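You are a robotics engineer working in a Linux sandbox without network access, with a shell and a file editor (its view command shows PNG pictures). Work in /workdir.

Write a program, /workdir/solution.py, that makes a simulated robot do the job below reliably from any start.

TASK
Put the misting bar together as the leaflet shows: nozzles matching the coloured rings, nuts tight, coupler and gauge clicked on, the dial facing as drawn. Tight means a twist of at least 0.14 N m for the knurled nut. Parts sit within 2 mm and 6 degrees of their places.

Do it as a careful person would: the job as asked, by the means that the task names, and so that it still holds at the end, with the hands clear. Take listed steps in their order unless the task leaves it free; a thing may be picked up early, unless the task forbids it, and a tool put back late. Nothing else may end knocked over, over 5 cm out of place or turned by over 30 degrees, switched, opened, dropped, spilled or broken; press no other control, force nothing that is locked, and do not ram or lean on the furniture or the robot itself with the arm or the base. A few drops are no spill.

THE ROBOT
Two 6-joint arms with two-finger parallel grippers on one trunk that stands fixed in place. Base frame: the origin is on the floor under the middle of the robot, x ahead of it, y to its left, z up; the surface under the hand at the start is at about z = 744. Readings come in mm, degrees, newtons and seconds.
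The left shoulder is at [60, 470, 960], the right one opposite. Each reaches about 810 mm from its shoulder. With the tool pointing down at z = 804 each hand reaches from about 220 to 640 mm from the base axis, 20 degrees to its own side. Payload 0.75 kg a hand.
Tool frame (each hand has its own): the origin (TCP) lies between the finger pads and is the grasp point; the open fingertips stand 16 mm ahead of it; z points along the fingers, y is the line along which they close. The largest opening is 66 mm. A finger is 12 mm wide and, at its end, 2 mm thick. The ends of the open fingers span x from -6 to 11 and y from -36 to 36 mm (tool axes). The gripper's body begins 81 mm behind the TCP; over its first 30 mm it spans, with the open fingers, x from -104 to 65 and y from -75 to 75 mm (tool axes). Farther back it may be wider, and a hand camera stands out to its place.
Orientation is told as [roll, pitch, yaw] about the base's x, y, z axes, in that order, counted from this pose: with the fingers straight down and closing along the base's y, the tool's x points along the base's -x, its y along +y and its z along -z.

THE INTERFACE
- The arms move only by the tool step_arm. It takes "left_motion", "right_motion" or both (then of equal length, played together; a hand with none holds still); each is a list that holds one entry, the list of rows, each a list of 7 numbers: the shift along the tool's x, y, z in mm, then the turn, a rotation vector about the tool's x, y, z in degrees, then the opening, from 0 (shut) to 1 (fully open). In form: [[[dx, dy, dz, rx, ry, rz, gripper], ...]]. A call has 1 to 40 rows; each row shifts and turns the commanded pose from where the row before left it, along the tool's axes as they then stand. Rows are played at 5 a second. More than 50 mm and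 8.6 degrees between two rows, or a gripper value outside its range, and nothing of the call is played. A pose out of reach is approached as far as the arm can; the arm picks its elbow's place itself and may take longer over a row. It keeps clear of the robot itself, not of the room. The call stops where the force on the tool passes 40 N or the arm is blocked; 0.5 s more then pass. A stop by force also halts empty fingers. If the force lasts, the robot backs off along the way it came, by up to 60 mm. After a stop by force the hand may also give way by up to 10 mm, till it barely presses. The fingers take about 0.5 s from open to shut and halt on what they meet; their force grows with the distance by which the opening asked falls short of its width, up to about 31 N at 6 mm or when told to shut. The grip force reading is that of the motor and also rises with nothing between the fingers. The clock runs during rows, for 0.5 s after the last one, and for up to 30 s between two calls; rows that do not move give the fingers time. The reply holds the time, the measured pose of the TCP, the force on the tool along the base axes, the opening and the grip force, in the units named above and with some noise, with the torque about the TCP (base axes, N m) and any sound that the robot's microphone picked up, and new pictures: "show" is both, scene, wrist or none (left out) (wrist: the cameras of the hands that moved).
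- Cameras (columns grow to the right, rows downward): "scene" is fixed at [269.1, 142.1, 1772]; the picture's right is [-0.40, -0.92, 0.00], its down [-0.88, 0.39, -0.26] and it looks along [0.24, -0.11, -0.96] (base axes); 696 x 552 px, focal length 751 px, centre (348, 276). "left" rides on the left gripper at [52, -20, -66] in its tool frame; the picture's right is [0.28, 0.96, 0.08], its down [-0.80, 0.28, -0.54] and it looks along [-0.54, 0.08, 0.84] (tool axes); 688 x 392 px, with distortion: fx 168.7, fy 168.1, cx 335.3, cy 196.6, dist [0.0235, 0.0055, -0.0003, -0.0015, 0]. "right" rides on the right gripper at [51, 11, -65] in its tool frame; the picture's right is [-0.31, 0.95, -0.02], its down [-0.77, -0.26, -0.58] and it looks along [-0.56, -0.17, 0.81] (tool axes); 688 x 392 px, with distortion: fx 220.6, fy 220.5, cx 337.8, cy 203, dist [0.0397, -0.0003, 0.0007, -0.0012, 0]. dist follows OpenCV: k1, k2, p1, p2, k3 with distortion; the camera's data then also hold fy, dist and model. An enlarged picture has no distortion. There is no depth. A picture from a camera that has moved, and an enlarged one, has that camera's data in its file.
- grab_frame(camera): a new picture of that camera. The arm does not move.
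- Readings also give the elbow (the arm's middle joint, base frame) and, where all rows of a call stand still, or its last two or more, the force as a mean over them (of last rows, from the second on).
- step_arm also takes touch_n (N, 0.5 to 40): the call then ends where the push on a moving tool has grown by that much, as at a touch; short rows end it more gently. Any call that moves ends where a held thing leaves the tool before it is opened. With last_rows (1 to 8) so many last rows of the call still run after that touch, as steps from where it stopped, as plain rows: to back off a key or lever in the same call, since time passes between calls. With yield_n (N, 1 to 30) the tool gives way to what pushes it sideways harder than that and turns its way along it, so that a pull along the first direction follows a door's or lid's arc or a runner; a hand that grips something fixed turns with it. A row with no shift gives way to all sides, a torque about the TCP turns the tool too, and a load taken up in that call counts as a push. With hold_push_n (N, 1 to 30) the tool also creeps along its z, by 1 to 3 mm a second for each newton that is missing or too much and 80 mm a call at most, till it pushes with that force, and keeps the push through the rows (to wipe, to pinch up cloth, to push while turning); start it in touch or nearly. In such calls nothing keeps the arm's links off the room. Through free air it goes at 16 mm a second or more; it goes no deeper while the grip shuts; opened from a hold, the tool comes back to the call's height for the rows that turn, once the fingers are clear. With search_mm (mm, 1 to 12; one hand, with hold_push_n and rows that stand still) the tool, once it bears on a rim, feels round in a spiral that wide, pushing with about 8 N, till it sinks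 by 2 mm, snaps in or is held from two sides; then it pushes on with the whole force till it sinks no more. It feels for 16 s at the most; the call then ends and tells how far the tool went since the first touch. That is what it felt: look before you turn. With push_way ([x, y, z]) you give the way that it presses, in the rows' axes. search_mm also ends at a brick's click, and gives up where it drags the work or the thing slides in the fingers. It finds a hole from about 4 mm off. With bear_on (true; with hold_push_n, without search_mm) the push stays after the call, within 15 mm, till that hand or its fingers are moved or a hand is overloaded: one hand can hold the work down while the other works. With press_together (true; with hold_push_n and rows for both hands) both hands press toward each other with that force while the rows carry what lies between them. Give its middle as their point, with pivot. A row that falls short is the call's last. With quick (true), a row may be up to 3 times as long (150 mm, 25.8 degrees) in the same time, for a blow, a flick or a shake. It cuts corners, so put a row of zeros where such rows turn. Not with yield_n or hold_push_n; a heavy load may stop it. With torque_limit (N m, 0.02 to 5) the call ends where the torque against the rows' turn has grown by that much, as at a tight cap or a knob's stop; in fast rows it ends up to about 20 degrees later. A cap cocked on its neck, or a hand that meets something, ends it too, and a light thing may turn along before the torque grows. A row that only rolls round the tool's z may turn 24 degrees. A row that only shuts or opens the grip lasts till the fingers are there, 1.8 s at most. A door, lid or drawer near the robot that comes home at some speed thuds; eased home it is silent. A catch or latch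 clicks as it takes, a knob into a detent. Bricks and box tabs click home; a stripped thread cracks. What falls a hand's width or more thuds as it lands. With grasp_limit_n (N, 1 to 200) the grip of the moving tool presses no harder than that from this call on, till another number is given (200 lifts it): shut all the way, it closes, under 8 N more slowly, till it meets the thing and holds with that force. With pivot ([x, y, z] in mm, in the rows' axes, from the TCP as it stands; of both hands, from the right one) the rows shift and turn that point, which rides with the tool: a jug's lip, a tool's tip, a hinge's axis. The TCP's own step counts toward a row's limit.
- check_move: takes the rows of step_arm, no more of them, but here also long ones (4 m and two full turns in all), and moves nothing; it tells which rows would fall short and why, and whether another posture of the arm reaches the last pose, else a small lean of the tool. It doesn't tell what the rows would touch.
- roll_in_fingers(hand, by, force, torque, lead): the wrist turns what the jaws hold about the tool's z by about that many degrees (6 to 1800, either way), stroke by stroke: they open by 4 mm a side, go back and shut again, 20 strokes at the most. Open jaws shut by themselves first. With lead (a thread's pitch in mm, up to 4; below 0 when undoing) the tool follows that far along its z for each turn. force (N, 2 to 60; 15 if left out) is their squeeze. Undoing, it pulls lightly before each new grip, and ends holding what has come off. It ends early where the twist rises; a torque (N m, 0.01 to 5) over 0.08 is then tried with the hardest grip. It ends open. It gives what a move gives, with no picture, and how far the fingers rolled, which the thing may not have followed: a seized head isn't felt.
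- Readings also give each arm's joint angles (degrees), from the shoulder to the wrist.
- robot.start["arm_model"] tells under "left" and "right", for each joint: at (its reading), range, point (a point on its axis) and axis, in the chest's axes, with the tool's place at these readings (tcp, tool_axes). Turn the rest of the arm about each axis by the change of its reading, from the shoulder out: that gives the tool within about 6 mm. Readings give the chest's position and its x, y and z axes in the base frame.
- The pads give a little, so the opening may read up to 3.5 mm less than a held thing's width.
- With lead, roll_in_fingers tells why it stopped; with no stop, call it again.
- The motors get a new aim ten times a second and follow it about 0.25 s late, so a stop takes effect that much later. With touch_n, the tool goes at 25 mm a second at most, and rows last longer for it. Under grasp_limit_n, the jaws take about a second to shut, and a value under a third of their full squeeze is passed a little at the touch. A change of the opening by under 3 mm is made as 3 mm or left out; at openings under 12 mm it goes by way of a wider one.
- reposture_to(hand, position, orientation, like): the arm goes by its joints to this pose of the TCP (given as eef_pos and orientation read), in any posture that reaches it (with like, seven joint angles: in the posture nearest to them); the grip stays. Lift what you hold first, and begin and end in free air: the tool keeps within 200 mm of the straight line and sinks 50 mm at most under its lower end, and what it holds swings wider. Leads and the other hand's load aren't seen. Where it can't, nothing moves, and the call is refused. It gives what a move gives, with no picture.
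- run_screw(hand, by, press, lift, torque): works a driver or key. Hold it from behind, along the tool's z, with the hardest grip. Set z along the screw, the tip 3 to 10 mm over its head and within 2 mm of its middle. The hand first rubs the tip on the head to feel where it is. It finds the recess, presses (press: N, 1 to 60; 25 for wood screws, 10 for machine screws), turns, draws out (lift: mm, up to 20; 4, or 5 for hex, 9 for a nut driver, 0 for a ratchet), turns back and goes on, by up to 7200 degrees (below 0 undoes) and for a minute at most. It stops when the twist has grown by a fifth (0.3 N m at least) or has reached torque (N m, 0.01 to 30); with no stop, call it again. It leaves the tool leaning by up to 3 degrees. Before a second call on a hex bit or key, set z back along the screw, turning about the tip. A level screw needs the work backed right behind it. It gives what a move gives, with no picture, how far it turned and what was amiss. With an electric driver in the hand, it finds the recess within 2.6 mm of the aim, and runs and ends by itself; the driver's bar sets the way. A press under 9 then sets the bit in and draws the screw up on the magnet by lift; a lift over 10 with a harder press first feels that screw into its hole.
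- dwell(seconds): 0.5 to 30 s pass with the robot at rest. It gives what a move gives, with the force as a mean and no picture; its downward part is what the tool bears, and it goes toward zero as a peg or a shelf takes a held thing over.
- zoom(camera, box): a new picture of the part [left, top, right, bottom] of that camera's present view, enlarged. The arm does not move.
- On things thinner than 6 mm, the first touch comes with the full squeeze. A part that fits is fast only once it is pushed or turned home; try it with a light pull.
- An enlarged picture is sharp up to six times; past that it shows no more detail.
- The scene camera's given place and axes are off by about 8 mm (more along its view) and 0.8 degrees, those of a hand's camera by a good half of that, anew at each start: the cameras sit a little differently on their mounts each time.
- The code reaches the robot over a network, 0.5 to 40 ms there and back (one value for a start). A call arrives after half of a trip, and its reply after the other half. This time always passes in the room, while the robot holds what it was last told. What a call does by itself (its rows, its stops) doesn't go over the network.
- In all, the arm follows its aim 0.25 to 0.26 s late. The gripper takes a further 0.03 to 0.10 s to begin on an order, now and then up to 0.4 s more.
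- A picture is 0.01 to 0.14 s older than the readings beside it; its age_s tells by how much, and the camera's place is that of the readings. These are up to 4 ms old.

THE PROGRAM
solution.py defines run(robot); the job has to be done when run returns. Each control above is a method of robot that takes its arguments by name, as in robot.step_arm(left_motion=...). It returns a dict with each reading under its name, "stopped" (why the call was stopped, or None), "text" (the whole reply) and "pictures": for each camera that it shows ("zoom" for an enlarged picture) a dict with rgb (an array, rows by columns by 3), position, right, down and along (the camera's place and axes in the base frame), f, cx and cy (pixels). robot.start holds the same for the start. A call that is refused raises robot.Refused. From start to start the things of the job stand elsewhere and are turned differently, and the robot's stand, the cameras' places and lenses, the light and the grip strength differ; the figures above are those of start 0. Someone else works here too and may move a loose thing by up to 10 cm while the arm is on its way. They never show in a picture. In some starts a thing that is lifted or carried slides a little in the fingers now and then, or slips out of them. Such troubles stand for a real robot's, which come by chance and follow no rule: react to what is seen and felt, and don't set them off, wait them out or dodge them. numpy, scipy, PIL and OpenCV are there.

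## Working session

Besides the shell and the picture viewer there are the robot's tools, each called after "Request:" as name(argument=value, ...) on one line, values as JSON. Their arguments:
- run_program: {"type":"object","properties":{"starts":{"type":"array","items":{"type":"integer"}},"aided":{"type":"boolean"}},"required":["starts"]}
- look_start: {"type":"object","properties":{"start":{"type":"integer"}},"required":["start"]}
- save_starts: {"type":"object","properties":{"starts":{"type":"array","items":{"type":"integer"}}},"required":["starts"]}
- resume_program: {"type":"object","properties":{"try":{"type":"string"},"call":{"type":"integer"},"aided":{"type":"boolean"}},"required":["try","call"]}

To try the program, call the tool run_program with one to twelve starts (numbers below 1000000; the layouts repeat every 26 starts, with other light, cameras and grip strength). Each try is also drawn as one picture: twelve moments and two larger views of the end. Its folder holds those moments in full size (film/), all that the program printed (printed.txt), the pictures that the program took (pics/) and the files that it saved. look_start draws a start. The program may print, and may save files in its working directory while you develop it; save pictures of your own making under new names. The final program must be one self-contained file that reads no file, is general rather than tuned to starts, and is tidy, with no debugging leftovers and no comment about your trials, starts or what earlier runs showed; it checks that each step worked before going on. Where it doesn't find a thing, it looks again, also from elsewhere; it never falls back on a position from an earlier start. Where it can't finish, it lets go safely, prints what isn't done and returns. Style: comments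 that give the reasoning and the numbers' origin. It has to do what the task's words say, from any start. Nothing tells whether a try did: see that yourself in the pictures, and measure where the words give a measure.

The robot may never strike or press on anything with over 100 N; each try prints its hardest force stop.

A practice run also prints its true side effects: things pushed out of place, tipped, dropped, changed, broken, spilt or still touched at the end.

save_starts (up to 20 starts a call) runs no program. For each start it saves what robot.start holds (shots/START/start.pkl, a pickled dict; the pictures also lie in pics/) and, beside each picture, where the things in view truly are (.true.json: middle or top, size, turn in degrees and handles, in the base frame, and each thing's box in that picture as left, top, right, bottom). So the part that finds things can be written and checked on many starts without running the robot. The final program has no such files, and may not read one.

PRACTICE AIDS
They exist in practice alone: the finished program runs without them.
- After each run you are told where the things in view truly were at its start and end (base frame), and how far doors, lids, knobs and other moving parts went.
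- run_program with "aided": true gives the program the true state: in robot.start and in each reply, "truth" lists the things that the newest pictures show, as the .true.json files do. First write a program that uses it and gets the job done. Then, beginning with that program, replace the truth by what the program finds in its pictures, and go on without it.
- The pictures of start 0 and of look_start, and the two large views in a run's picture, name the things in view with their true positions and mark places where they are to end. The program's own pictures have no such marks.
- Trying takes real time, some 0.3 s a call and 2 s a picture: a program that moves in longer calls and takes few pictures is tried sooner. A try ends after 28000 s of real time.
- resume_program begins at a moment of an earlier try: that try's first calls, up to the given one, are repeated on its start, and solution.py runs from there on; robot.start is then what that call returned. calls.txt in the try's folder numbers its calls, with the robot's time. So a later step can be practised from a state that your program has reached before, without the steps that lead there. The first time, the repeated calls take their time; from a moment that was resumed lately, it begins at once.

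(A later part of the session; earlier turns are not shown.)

Request:
run_program(starts=[2078,2079,2080,2081,2082,2083,2084,2085,2086,2087,2088,2089])

```text
start 2078: the program ran to its end; ended at 2102 s after 1070 calls; force stops 0; side effects: none; picture: runs/087_start2078/film.png
truly, at the start (base frame, mm): misting bar middle [576.0, 168.0, 777.0], turned 91.0 degrees; strainer middle [414.0, 93.0, 764.0], turned -133.0 degrees; red nozzle middle [419.0, -120.0, 755.0], turned 93.0 degrees; strainer middle [520.0, 390.0, 764.0], turned -129.0 degrees; yellow nozzle middle [463.0, -67.0, 755.0], turned -133.0 degrees; strainer middle [432.0, 450.0, 764.0], turned -180.0 degrees; green nozzle middle [335.0, 132.0, 755.0], turned -42.0 degrees; strainer middle [416.0, 419.0, 764.0], turned -137.0 degrees; green nozzle middle [389.0, 144.0, 755.0], turned 26.0 degrees; strainer middle [326.0, 192.0, 764.0], turned -146.0 degrees; yellow nozzle middle [406.0, -241.0, 755.0], turned 147.0 degrees; knurled nut middle [477.0, 11.0, 756.0], turned -145.0 degrees; knurled nut middle [410.0, 10.0, 756.0], turned -119.0 degrees; knurled nut middle [464.0, -308.0, 756.0], turned 70.0 degrees; knurled nut middle [311.0, 410.0, 756.0], turned 137.0 degrees; knurled nut middle [486.0, -211.0, 756.0], turned 34.0 degrees
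truly, at the end (base frame, mm): misting bar middle [544.0, 180.0, 777.0], turned 89.0 degrees; red nozzle middle [541.0, 60.0, 828.0], turned 90.0 degrees; yellow nozzle middle [542.0, 120.0, 828.0], turned -151.0 degrees; green nozzle middle [544.0, 239.0, 828.0], turned -68.0 degrees; green nozzle middle [543.0, 180.0, 828.0], turned 5.0 degrees; yellow nozzle middle [546.0, 299.0, 828.0], turned 95.0 degrees; knurled nut middle [544.0, 180.0, 814.0], turned -154.0 degrees; knurled nut middle [546.0, 300.0, 814.0], turned -140.0 degrees; knurled nut middle [543.0, 120.0, 814.0], turned 34.0 degrees; knurled nut middle [545.0, 240.0, 814.0], turned -151.0 degrees; knurled nut middle [541.0, 60.0, 814.0], turned 91.0 degrees; hose coupler middle [540.0, -8.0, 815.0], turned 156.0 degrees; pressure gauge middle [547.0, 368.0, 826.0], turned 89.0 degrees; strainer holder middle [457.0, 244.0, 755.0], turned -86.0 degrees
The misting bar is assembled.

start 2079: the program ran to its end; ended at 800 s after 443 calls; force stops 0; side effects: none; picture: runs/087_start2079/film.png
truly, at the start (base frame, mm): misting bar middle [525.0, 39.0, 778.0], turned -95.0 degrees; strainer middle [477.0, 300.0, 765.0], turned -19.0 degrees; red nozzle middle [617.0, 26.0, 756.0], turned 134.0 degrees; strainer middle [446.0, 197.0, 765.0], turned -108.0 degrees; yellow nozzle middle [296.0, -191.0, 756.0], turned 97.0 degrees; strainer middle [389.0, -86.0, 765.0], turned -96.0 degrees; green nozzle middle [303.0, 232.0, 756.0], turned -59.0 degrees; strainer middle [599.0, 300.0, 765.0], turned -42.0 degrees; green nozzle middle [357.0, -406.0, 756.0], turned -43.0 degrees; strainer middle [410.0, -171.0, 765.0], turned 153.0 degrees; yellow nozzle middle [319.0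, -250.0, 756.0], turned 140.0 degrees; knurled nut middle [405.0, 24.0, 757.0], turned 173.0 degrees; knurled nut middle [306.0, 310.0, 757.0], turned 139.0 degrees; knurled nut middle [356.0, -115.0, 757.0], turned 138.0 degrees; knurled nut middle [448.0, -243.0, 757.0], turned -73.0 degrees; knurled nut middle [426.0, -70.0, 757.0], turned 173.0 degrees
truly, at the end (base frame, mm): misting bar middle [498.0, 46.0, 778.0], turned -93.0 degrees; red nozzle middle [505.0, 166.0, 829.0], turned 100.0 degrees; yellow nozzle middle [501.0, 106.0, 829.0], turned 81.0 degrees; green nozzle middle [498.0, 46.0, 829.0], turned -132.0 degrees; green nozzle middle [495.0, -14.0, 829.0], turned -106.0 degrees; strainer middle [495.0, -14.0, 807.0], turned -160.0 degrees; yellow nozzle middle [491.0, -74.0, 829.0], turned 69.0 degrees; knurled nut middle [501.0, 106.0, 821.0], turned 96.0 degrees; knurled nut middle [505.0, 166.0, 821.0], turned -145.0 degrees; knurled nut middle [356.0, -115.0, 757.0], turned 138.0 degrees; knurled nut middle [491.0, -74.0, 821.0], turned -67.0 degrees; knurled nut middle [498.0, 46.0, 821.0], turned 169.0 degrees; hose coupler middle [412.0, 349.0, 759.0], turned -148.0 degrees; pressure gauge middle [554.0, -209.0, 758.0], turned 100.0 degrees; strainer holder middle [392.0, 185.0, 756.0], turned -92.0 degrees
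Stopped: a nut is out of reach.
Not done: nut at -120 mm is loose, nut at -60 mm is loose, nut at 0 mm is loose, nut at 60 mm is missing, nut at 120 mm is loose, coupler at -188 mm is missing, gauge at 188 mm is missing.

start 2080: the program ran to its end; ended at 2246 s after 1138 calls; force stops 0; side effects: none; picture: runs/087_start2080/film.png
truly, at the start (base frame, mm): misting bar middle [537.0, 41.0, 781.0], turned -95.0 degrees; strainer middle [406.0, 421.0, 768.0], turned -83.0 degrees; red nozzle middle [379.0, 61.0, 759.0], turned 150.0 degrees; strainer middle [586.0, 341.0, 768.0], turned 46.0 degrees; yellow nozzle middle [586.0, -237.0, 759.0], turned -91.0 degrees; strainer middle [613.0, 58.0, 768.0], turned 168.0 degrees; green nozzle middle [333.0, 250.0, 759.0], turned 146.0 degrees; strainer middle [321.0, 125.0, 768.0], turned -40.0 degrees; green nozzle middle [605.0, -86.0, 759.0], turned -84.0 degrees; strainer middle [420.0, 21.0, 768.0], turned 142.0 degrees; yellow nozzle middle [320.0, 54.0, 759.0], turned -11.0 degrees; knurled nut middle [312.0, -73.0, 760.0], turned 142.0 degrees; knurled nut middle [406.0, -102.0, 760.0], turned 23.0 degrees; knurled nut middle [446.0, -310.0, 760.0], turned -175.0 degrees; knurled nut middle [368.0, -250.0, 760.0], turned -49.0 degrees; knurled nut middle [485.0, 287.0, 760.0], turned 136.0 degrees
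truly, at the end (base frame, mm): misting bar middle [529.0, 40.0, 781.0], turned -108.0 degrees; red nozzle middle [565.0, 154.0, 832.0], turned 134.0 degrees; yellow nozzle middle [492.0, -75.0, 832.0], turned -72.0 degrees; green nozzle middle [529.0, 40.0, 832.0], turned 59.0 degrees; green nozzle middle [510.0, -18.0, 832.0], turned -143.0 degrees; yellow nozzle middle [547.0, 97.0, 832.0], turned -93.0 degrees; knurled nut middle [547.0, 97.0, 818.0], turned 155.0 degrees; knurled nut middle [529.0, 40.0, 818.0], turned -11.0 degrees; knurled nut middle [511.0, -17.0, 818.0], turned -179.0 degrees; knurled nut middle [492.0, -74.0, 818.0], turned -110.0 degrees; knurled nut middle [566.0, 154.0, 818.0], turned 69.0 degrees; hose coupler middle [587.0, 219.0, 818.0], turned 133.0 degrees; pressure gauge middle [472.0, -139.0, 830.0], turned -108.0 degrees; strainer holder middle [407.0, 209.0, 759.0], turned -94.0 degrees
The misting bar is assembled.

start 2081: the program ran to its end; ended at 2100 s after 1046 calls; force stops 0; side effects: none; picture: runs/087_start2081/film.png
truly, at the start (base frame, mm): misting bar middle [521.0, 30.0, 777.0], turned -91.0 degrees; strainer middle [319.0, 237.0, 764.0], turned 176.0 degrees; red nozzle middle [607.0, 95.0, 755.0], turned 19.0 degrees; strainer middle [409.0, -73.0, 764.0], turned 21.0 degrees; yellow nozzle middle [297.0, 113.0, 755.0], turned -135.0 degrees; strainer middle [621.0, 193.0, 764.0], turned -19.0 degrees; green nozzle middle [412.0, -332.0, 755.0], turned 21.0 degrees; strainer middle [589.0, -112.0, 764.0], turned 92.0 degrees; green nozzle middle [397.0, 3.0, 755.0], turned 47.0 degrees; strainer middle [516.0, 334.0, 764.0], turned 86.0 degrees; yellow nozzle middle [374.0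, -148.0, 755.0], turned 151.0 degrees; knurled nut middle [574.0, 346.0, 756.0], turned 176.0 degrees; knurled nut middle [608.0, -149.0, 756.0], turned 157.0 degrees; knurled nut middle [330.0, -141.0, 756.0], turned 108.0 degrees; knurled nut middle [629.0, -193.0, 756.0], turned 33.0 degrees; knurled nut middle [337.0, 17.0, 756.0], turned -113.0 degrees
truly, at the end (base frame, mm): misting bar middle [519.0, 33.0, 777.0], turned -96.0 degrees; red nozzle middle [531.0, 152.0, 828.0], turned 2.0 degrees; yellow nozzle middle [525.0, 92.0, 828.0], turned 168.0 degrees; green nozzle middle [512.0, -27.0, 828.0], turned -8.0 degrees; green nozzle middle [518.0, 32.0, 828.0], turned 4.0 degrees; yellow nozzle middle [506.0, -86.0, 828.0], turned 175.0 degrees; knurled nut middle [525.0, 92.0, 814.0], turned 111.0 degrees; knurled nut middle [506.0, -87.0, 814.0], turned 161.0 degrees; knurled nut middle [519.0, 33.0, 814.0], turned 126.0 degrees; knurled nut middle [513.0, -27.0, 814.0], turned 27.0 degrees; knurled nut middle [532.0, 152.0, 814.0], turned 151.0 degrees; hose coupler middle [539.0, 219.0, 814.0], turned -170.0 degrees; pressure gauge middle [499.0, -154.0, 826.0], turned -96.0 degrees; strainer holder middle [384.0, 181.0, 755.0], turned -91.0 degrees
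The misting bar is assembled.

start 2082: the program ran to its end; ended at 2074 s after 1031 calls; force stops 0; side effects: none; picture: runs/087_start2082/film.png
truly, at the start (base frame, mm): misting bar middle [548.0, -64.0, 771.0], turned -86.0 degrees; strainer middle [615.0, 121.0, 758.0], turned 61.0 degrees; red nozzle middle [460.0, -433.0, 749.0], turned -116.0 degrees; strainer middle [452.0, -29.0, 758.0], turned -94.0 degrees; yellow nozzle middle [311.0, 39.0, 749.0], turned -106.0 degrees; strainer middle [453.0, -116.0, 758.0], turned -177.0 degrees; green nozzle middle [713.0, -248.0, 749.0], turned -23.0 degrees; strainer middle [331.0, -57.0, 758.0], turned 35.0 degrees; green nozzle middle [468.0, -72.0, 749.0], turned -157.0 degrees; strainer middle [339.0, -7.0, 758.0], turned 9.0 degrees; yellow nozzle middle [478.0, -360.0, 749.0], turned -37.0 degrees; knurled nut middle [389.0, -303.0, 750.0], turned 143.0 degrees; knurled nut middle [378.0, -118.0, 750.0], turned 21.0 degrees; knurled nut middle [642.0, -106.0, 750.0], turned -122.0 degrees; knurled nut middle [476.0, -249.0, 750.0], turned 11.0 degrees; knurled nut middle [312.0, -250.0, 750.0], turned 38.0 degrees
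truly, at the end (base frame, mm): misting bar middle [524.0, -81.0, 771.0], turned -97.0 degrees; red nozzle middle [538.0, 38.0, 822.0], turned -151.0 degrees; yellow nozzle middle [531.0, -22.0, 822.0], turned -74.0 degrees; green nozzle middle [524.0, -81.0, 822.0], turned -31.0 degrees; green nozzle middle [517.0, -141.0, 822.0], turned -137.0 degrees; yellow nozzle middle [509.0, -200.0, 822.0], turned 128.0 degrees; knurled nut middle [524.0, -81.0, 808.0], turned 122.0 degrees; knurled nut middle [539.0, 38.0, 808.0], turned -6.0 degrees; knurled nut middle [531.0, -22.0, 808.0], turned -115.0 degrees; knurled nut middle [509.0, -200.0, 808.0], turned -99.0 degrees; knurled nut middle [517.0, -141.0, 808.0], turned 97.0 degrees; hose coupler middle [547.0, 105.0, 809.0], turned 74.0 degrees; pressure gauge middle [501.0, -268.0, 820.0], turned -97.0 degrees
The misting bar is assembled.

start 2083: the program ran to its end; ended at 2093 s after 990 calls; force stops 1, the hardest at 44 N; side effects: none; picture: runs/087_start2083/film.png
truly, at the start (base frame, mm): misting bar middle [488.0, 32.0, 771.0], turned -101.0 degrees; strainer middle [504.0, 403.0, 758.0], turned -138.0 degrees; red nozzle middle [610.0, -326.0, 749.0], turned 64.0 degrees; strainer middle [389.0, -160.0, 758.0], turned 14.0 degrees; yellow nozzle middle [298.0, 55.0, 749.0], turned 169.0 degrees; strainer middle [592.0, 144.0, 758.0], turned -129.0 degrees; green nozzle middle [268.0, 20.0, 749.0], turned 4.0 degrees; strainer middle [569.0, -68.0, 758.0], turned -141.0 degrees; green nozzle middle [294.0, 213.0, 749.0], turned 82.0 degrees; strainer middle [297.0, -93.0, 758.0], turned 96.0 degrees; yellow nozzle middle [400.0, -299.0, 749.0], turned 118.0 degrees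; knurled nut middle [412.0, 53.0, 750.0], turned 57.0 degrees; knurled nut middle [488.0, -377.0, 750.0], turned -164.0 degrees; knurled nut middle [317.0, -355.0, 750.0], turned -149.0 degrees; knurled nut middle [516.0, -274.0, 750.0], turned -161.0 degrees; knurled nut middle [306.0, -21.0, 750.0], turned 72.0 degrees
truly, at the end (base frame, mm): misting bar middle [479.0, 27.0, 771.0], turned -108.0 degrees; red nozzle middle [516.0, 141.0, 822.0], turned -175.0 degrees; yellow nozzle middle [497.0, 84.0, 822.0], turned 94.0 degrees; green nozzle middle [460.0, -29.0, 822.0], turned -59.0 degrees; green nozzle middle [479.0, 28.0, 822.0], turned 1.0 degrees; yellow nozzle middle [440.0, -87.0, 822.0], turned 91.0 degrees; knurled nut middle [498.0, 84.0, 808.0], turned -3.0 degrees; knurled nut middle [479.0, 27.0, 808.0], turned -168.0 degrees; knurled nut middle [460.0, -30.0, 808.0], turned 120.0 degrees; knurled nut middle [441.0, -86.0, 808.0], turned 10.0 degrees; knurled nut middle [517.0, 141.0, 808.0], turned 118.0 degrees; hose coupler middle [538.0, 206.0, 809.0], turned 45.0 degrees; pressure gauge middle [419.0, -151.0, 820.0], turned -109.0 degrees; strainer holder middle [349.0, 195.0, 749.0], turned -101.0 degrees
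The misting bar is assembled.

start 2084: the program ran to its end; ended at 2417 s after 1176 calls; force stops 0; side effects: none; picture: runs/087_start2084/film.png
truly, at the start (base frame, mm): misting bar middle [530.0, -32.0, 768.0], turned -91.0 degrees; strainer middle [444.0, -81.0, 755.0], turned 97.0 degrees; red nozzle middle [503.0, -343.0, 746.0], turned 63.0 degrees; strainer middle [437.0, 241.0, 755.0], turned -63.0 degrees; yellow nozzle middle [376.0, -95.0, 746.0], turned 174.0 degrees; strainer middle [586.0, 197.0, 755.0], turned 161.0 degrees; green nozzle middle [418.0, -196.0, 746.0], turned 143.0 degrees; strainer middle [360.0, 221.0, 755.0], turned 90.0 degrees; green nozzle middle [460.0, 160.0, 746.0], turned 24.0 degrees; strainer middle [289.0, -100.0, 755.0], turned 35.0 degrees; yellow nozzle middle [352.0, 60.0, 746.0], turned -117.0 degrees; knurled nut middle [621.0, -125.0, 747.0], turned -129.0 degrees; knurled nut middle [377.0, -142.0, 747.0], turned 35.0 degrees; knurled nut middle [387.0, -375.0, 747.0], turned -139.0 degrees; knurled nut middle [325.0, -440.0, 747.0], turned 94.0 degrees; knurled nut middle [403.0, -287.0, 747.0], turned 166.0 degrees
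truly, at the end (base frame, mm): misting bar middle [513.0, -38.0, 768.0], turned -89.0 degrees; red nozzle middle [509.0, 82.0, 819.0], turned 46.0 degrees; green nozzle middle [514.0, -98.0, 819.0], turned -168.0 degrees; yellow nozzle middle [510.0, 22.0, 819.0], turned -170.0 degrees; knurled nut middle [511.0, 22.0, 805.0], turned -118.0 degrees; knurled nut middle [510.0, 82.0, 805.0], turned 30.0 degrees; knurled nut middle [515.0, -158.0, 805.0], turned -128.0 degrees; knurled nut middle [514.0, -98.0, 805.0], turned -66.0 degrees; knurled nut middle [513.0, -38.0, 805.0], turned 139.0 degrees; hose coupler middle [508.0, 150.0, 806.0], turned 37.0 degrees; pressure gauge middle [341.0, -23.0, 754.0], turned -73.0 degrees
Stopped: no gauge was found.
Not done: gauge at 188 mm is missing.

start 2085: the program ran to its end; ended at 2063 s after 990 calls; force stops 0; side effects: none; picture: runs/087_start2085/film.png
truly, at the start (base frame, mm): misting bar middle [461.0, -73.0, 776.0], turned -76.0 degrees; strainer middle [262.0, -420.0, 763.0], turned 51.0 degrees; red nozzle middle [385.0, 166.0, 754.0], turned -58.0 degrees; strainer middle [340.0, 318.0, 763.0], turned -128.0 degrees; yellow nozzle middle [563.0, -168.0, 754.0], turned -11.0 degrees; strainer middle [344.0, 266.0, 763.0], turned 20.0 degrees; green nozzle middle [621.0, -358.0, 754.0], turned -124.0 degrees; strainer middle [302.0, -260.0, 763.0], turned 51.0 degrees; green nozzle middle [259.0, 130.0, 754.0], turned 161.0 degrees; strainer middle [549.0, -134.0, 763.0], turned -81.0 degrees; yellow nozzle middle [352.0, -245.0, 754.0], turned -155.0 degrees; knurled nut middle [537.0, -442.0, 755.0], turned -165.0 degrees; knurled nut middle [562.0, -307.0, 755.0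], turned 147.0 degrees; knurled nut middle [377.0, -160.0, 755.0], turned 128.0 degrees; knurled nut middle [422.0, -370.0, 755.0], turned 63.0 degrees; knurled nut middle [283.0, -113.0, 755.0], turned -71.0 degrees
truly, at the end (base frame, mm): misting bar middle [449.0, -77.0, 776.0], turned -76.0 degrees; red nozzle middle [420.0, 39.0, 827.0], turned -25.0 degrees; yellow nozzle middle [478.0, -193.0, 827.0], turned 114.0 degrees; green nozzle middle [463.0, -134.0, 827.0], turned 109.0 degrees; green nozzle middle [449.0, -77.0, 827.0], turned 47.0 degrees; yellow nozzle middle [434.0, -19.0, 827.0], turned 29.0 degrees; knurled nut middle [464.0, -135.0, 813.0], turned 148.0 degrees; knurled nut middle [449.0, -77.0, 813.0], turned 52.0 degrees; knurled nut middle [478.0, -193.0, 813.0], turned 54.0 degrees; knurled nut middle [435.0, -18.0, 813.0], turned 74.0 degrees; knurled nut middle [420.0, 40.0, 813.0], turned -91.0 degrees; hose coupler middle [404.0, 106.0, 813.0], turned 175.0 degrees; pressure gauge middle [495.0, -259.0, 825.0], turned -76.0 degrees
The misting bar is assembled.

start 2086: the program ran to its end; ended at 2078 s after 1036 calls; force stops 0; side effects: none; picture: runs/087_start2086/film.png
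truly, at the start (base frame, mm): misting bar middle [496.0, -49.0, 775.0], turned -108.0 degrees; strainer middle [433.0, 275.0, 762.0], turned 45.0 degrees; red nozzle middle [373.0, -141.0, 753.0], turned 180.0 degrees; strainer middle [344.0, -105.0, 762.0], turned -122.0 degrees; yellow nozzle middle [291.0, -238.0, 753.0], turned -105.0 degrees; strainer middle [271.0, 50.0, 762.0], turned -5.0 degrees; green nozzle middle [475.0, 256.0, 753.0], turned -45.0 degrees; strainer middle [647.0, 173.0, 762.0], turned -167.0 degrees; green nozzle middle [417.0, -38.0, 753.0], turned 163.0 degrees; strainer middle [564.0, 216.0, 762.0], turned 79.0 degrees; yellow nozzle middle [324.0, 150.0, 753.0], turned 68.0 degrees; knurled nut middle [444.0, -427.0, 754.0], turned 16.0 degrees; knurled nut middle [433.0, -295.0, 754.0], turned -77.0 degrees; knurled nut middle [347.0, -192.0, 754.0], turned -114.0 degrees; knurled nut middle [327.0, 49.0, 754.0], turned -175.0 degrees; knurled nut middle [678.0, -395.0, 754.0], turned -91.0 degrees
truly, at the end (base frame, mm): misting bar middle [493.0, -55.0, 775.0], turned -111.0 degrees; yellow nozzle middle [450.0, -166.0, 826.0], turned 154.0 degrees; green nozzle middle [492.0, -55.0, 826.0], turned -105.0 degrees; green nozzle middle [471.0, -111.0, 826.0], turned 125.0 degrees; yellow nozzle middle [514.0, 1.0, 826.0], turned 14.0 degrees; knurled nut middle [471.0, -111.0, 812.0], turned 44.0 degrees; knurled nut middle [449.0, -167.0, 812.0], turned 117.0 degrees; knurled nut middle [493.0, -55.0, 812.0], turned -26.0 degrees; knurled nut middle [536.0, 57.0, 812.0], turned 128.0 degrees; knurled nut middle [514.0, 1.0, 812.0], turned -53.0 degrees; hose coupler middle [561.0, 120.0, 812.0], turned 72.0 degrees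; pressure gauge middle [425.0, -230.0, 824.0], turned -112.0 degrees
The misting bar is assembled.

start 2087: the program ran to its end; ended at 2076 s after 1029 calls; force stops 0; side effects: none; picture: runs/087_start2087/film.png
truly, at the start (base frame, mm): misting bar middle [490.0, 50.0, 767.0], turned -90.0 degrees; strainer middle [363.0, 49.0, 753.0], turned 156.0 degrees; red nozzle middle [694.0, -142.0, 744.0], turned 145.0 degrees; strainer middle [285.0, 26.0, 753.0], turned 95.0 degrees; yellow nozzle middle [322.0, -155.0, 744.0], turned -96.0 degrees; strainer middle [364.0, -17.0, 753.0], turned -72.0 degrees; green nozzle middle [333.0, -255.0, 744.0], turned -44.0 degrees; strainer middle [262.0, 200.0, 753.0], turned 10.0 degrees; green nozzle middle [400.0, -255.0, 744.0], turned -151.0 degrees; strainer middle [400.0, 362.0, 753.0], turned -102.0 degrees; yellow nozzle middle [413.0, -33.0, 744.0], turned 15.0 degrees; knurled nut middle [595.0, 146.0, 746.0], turned -18.0 degrees; knurled nut middle [494.0, -201.0, 746.0], turned 164.0 degrees; knurled nut middle [298.0, -47.0, 746.0], turned 103.0 degrees; knurled nut middle [299.0, 366.0, 746.0], turned -47.0 degrees; knurled nut middle [365.0, -71.0, 746.0], turned 66.0 degrees
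truly, at the end (base frame, mm): misting bar middle [486.0, 48.0, 767.0], turned -91.0 degrees; red nozzle middle [488.0, 168.0, 817.0], turned 26.0 degrees; yellow nozzle middle [483.0, -71.0, 817.0], turned -56.0 degrees; green nozzle middle [485.0, -11.0, 817.0], turned -100.0 degrees; green nozzle middle [486.0, 48.0, 817.0], turned -171.0 degrees; yellow nozzle middle [487.0, 108.0, 817.0], turned -9.0 degrees; knurled nut middle [486.0, 48.0, 804.0], turned -46.0 degrees; knurled nut middle [484.0, -72.0, 804.0], turned 162.0 degrees; knurled nut middle [489.0, 168.0, 804.0], turned 86.0 degrees; knurled nut middle [487.0, 108.0, 804.0], turned 64.0 degrees; knurled nut middle [485.0, -12.0, 804.0], turned 129.0 degrees; hose coupler middle [490.0, 236.0, 804.0], turned 68.0 degrees; pressure gauge middle [483.0, -140.0, 815.0], turned -91.0 degrees; strainer holder middle [331.0, 221.0, 745.0], turned -73.0 degrees
The misting bar is assembled.

start 2088: the program ran to its end; ended at 2031 s after 964 calls; force stops 0; side effects: none; picture: runs/087_start2088/film.png
truly, at the start (base frame, mm): misting bar middle [533.0, -6.0, 770.0], turned -96.0 degrees; strainer middle [335.0, 72.0, 757.0], turned -111.0 degrees; red nozzle middle [651.0, -71.0, 748.0], turned -112.0 degrees; strainer middle [398.0, 320.0, 757.0], turned -85.0 degrees; yellow nozzle middle [621.0, -271.0, 748.0], turned -84.0 degrees; strainer middle [658.0, 135.0, 757.0], turned 91.0 degrees; green nozzle middle [441.0, -213.0, 748.0], turned -5.0 degrees; strainer middle [601.0, 254.0, 757.0], turned 90.0 degrees; green nozzle middle [382.0, -146.0, 748.0], turned -73.0 degrees; strainer middle [314.0, -158.0, 757.0], turned -139.0 degrees; yellow nozzle middle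 [347.0, -323.0, 748.0], turned -61.0 degrees; knurled nut middle [629.0, 14.0, 749.0], turned 125.0 degrees; knurled nut middle [450.0, 206.0, 749.0], turned 159.0 degrees; knurled nut middle [514.0, -319.0, 749.0], turned 21.0 degrees; knurled nut middle [541.0, -270.0, 749.0], turned 162.0 degrees; knurled nut middle [616.0, -353.0, 749.0], turned -130.0 degrees
truly, at the end (base frame, mm): misting bar middle [482.0, 26.0, 770.0], turned -98.0 degrees; red nozzle middle [499.0, 144.0, 821.0], turned -96.0 degrees; yellow nozzle middle [491.0, 85.0, 821.0], turned -107.0 degrees; green nozzle middle [473.0, -34.0, 821.0], turned -105.0 degrees; green nozzle middle [482.0, 25.0, 821.0], turned -33.0 degrees; yellow nozzle middle [465.0, -93.0, 821.0], turned -142.0 degrees; knurled nut middle [491.0, 85.0, 807.0], turned 84.0 degrees; knurled nut middle [500.0, 144.0, 807.0], turned 130.0 degrees; knurled nut middle [465.0, -93.0, 807.0], turned 71.0 degrees; knurled nut middle [474.0, -34.0, 807.0], turned 172.0 degrees; knurled nut middle [482.0, 26.0, 807.0], turned -107.0 degrees; hose coupler middle [510.0, 212.0, 807.0], turned 68.0 degrees; pressure gauge middle [455.0, -160.0, 819.0], turned -98.0 degrees
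The misting bar is assembled.

start 2089: the program ran to its end; ended at 893 s after 426 calls; force stops 0; side effects: none; picture: runs/087_start2089/film.png
truly, at the start (base frame, mm): misting bar middle [474.0, 2.0, 765.0], turned -94.0 degrees; strainer middle [300.0, 158.0, 751.0], turned -1.0 degrees; red nozzle middle [337.0, -47.0, 742.0], turned 145.0 degrees; strainer middle [325.0, -1.0, 751.0], turned -38.0 degrees; yellow nozzle middle [254.0, -15.0, 742.0], turned 8.0 degrees; strainer middle [556.0, 74.0, 751.0], turned 140.0 degrees; green nozzle middle [576.0, -186.0, 742.0], turned 99.0 degrees; strainer middle [568.0, 5.0, 751.0], turned 95.0 degrees; green nozzle middle [379.0, -63.0, 742.0], turned -19.0 degrees; strainer middle [399.0, 80.0, 751.0], turned -84.0 degrees; yellow nozzle middle [281.0, 111.0, 742.0], turned 152.0 degrees; knurled nut middle [351.0, -242.0, 744.0], turned -93.0 degrees; knurled nut middle [335.0, -339.0, 744.0], turned -2.0 degrees; knurled nut middle [435.0, -343.0, 744.0], turned 4.0 degrees; knurled nut middle [300.0, -178.0, 744.0], turned -72.0 degrees; knurled nut middle [203.0, -243.0, 744.0], turned 149.0 degrees
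truly, at the end (base frame, mm): misting bar middle [473.0, 4.0, 765.0], turned -94.0 degrees; strainer middle [481.0, 124.0, 793.0], turned 41.0 degrees; red nozzle middle [481.0, 124.0, 815.0], turned 110.0 degrees; yellow nozzle middle [464.0, -115.0, 815.0], turned 142.0 degrees; strainer middle [473.0, 5.0, 793.0], turned 82.0 degrees; green nozzle middle [469.0, -55.0, 815.0], turned 101.0 degrees; green nozzle middle [562.0, 137.0, 743.0], turned 43.0 degrees; strainer middle [477.0, 64.0, 793.0], turned 179.0 degrees; yellow nozzle middle [477.0, 63.0, 815.0], turned 102.0 degrees; knurled nut middle [464.0, -115.0, 808.0], turned 174.0 degrees; knurled nut middle [468.0, -56.0, 808.0], turned -97.0 degrees; knurled nut middle [435.0, -343.0, 744.0], turned 4.0 degrees; knurled nut middle [300.0, -178.0, 744.0], turned -72.0 degrees; knurled nut middle [565.0, 134.0, 748.0], turned 42.0 degrees; hose coupler middle [425.0, -248.0, 746.0], turned -140.0 degrees; pressure gauge middle [560.0, -56.0, 745.0], turned -147.0 degrees
Stopped: no green nozzle was found.
Not done: green nozzle at 0 mm is missing, nut at -120 mm is missing, nut at -60 mm is missing, nut at 0 mm is missing, nut at 60 mm is loose, nut at 120 mm is loose, coupler at -188 mm is missing, gauge at 188 mm is missing.
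```

```bash
cd /workdir && ls runs | grep 087 && ls runs/087_start2079 | head && cat runs/087_start2079/printed.txt | tail -5 && tail -30 runs/087_start2079/calls.txt && wc -l src/*.py
```

```text
087_start2078
087_start2079
087_start2080
087_start2081
087_start2082
087_start2083
087_start2084
087_start2085
087_start2086
087_start2087
087_start2088
087_start2089
calls.txt
film
film.png
pics
printed.txt
solution.py
Stopped: a nut is out of reach.
Not done: nut at -120 mm is loose, nut at -60 mm is loose, nut at 0 mm is loose, nut at 60 mm is missing, nut at 120 mm is loose, coupler at -188 mm is missing, gauge at 188 mm is missing.
414 728.2 s step_arm
415 730.2 s step_arm
416 732.1 s step_arm
417 734.1 s step_arm
418 736.0 s step_arm
419 737.9 s step_arm
420 740.1 s step_arm
421 742.0 s step_arm
422 742.0 s grab_frame
423 743.1 s step_arm
424 745.2 s step_arm
425 745.3 s grab_frame
426 745.5 s zoom
427 752.8 s step_arm
428 759.9 s step_arm
429 760.0 s grab_frame
430 767.8 s step_arm
431 767.8 s grab_frame
432 768.0 s zoom
433 768.1 s zoom
434 768.5 s zoom
435 768.7 s zoom
436 768.9 s zoom
437 769.2 s zoom
438 775.1 s step_arm
439 775.1 s grab_frame
440 781.7 s step_arm
441 789.6 s step_arm
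442 789.7 s grab_frame
443 800.0 s step_arm
   101 src/a_geometry.py
   119 src/b_shapes.py
    91 src/c_belief.py
   286 src/d_vision.py
   116 src/e_arm.py
   210 src/f_motion.py
   286 src/g_bench.py
   203 src/h_plan.py
   207 src/i_handling.py
   486 src/j_job.py
  2105 total
```

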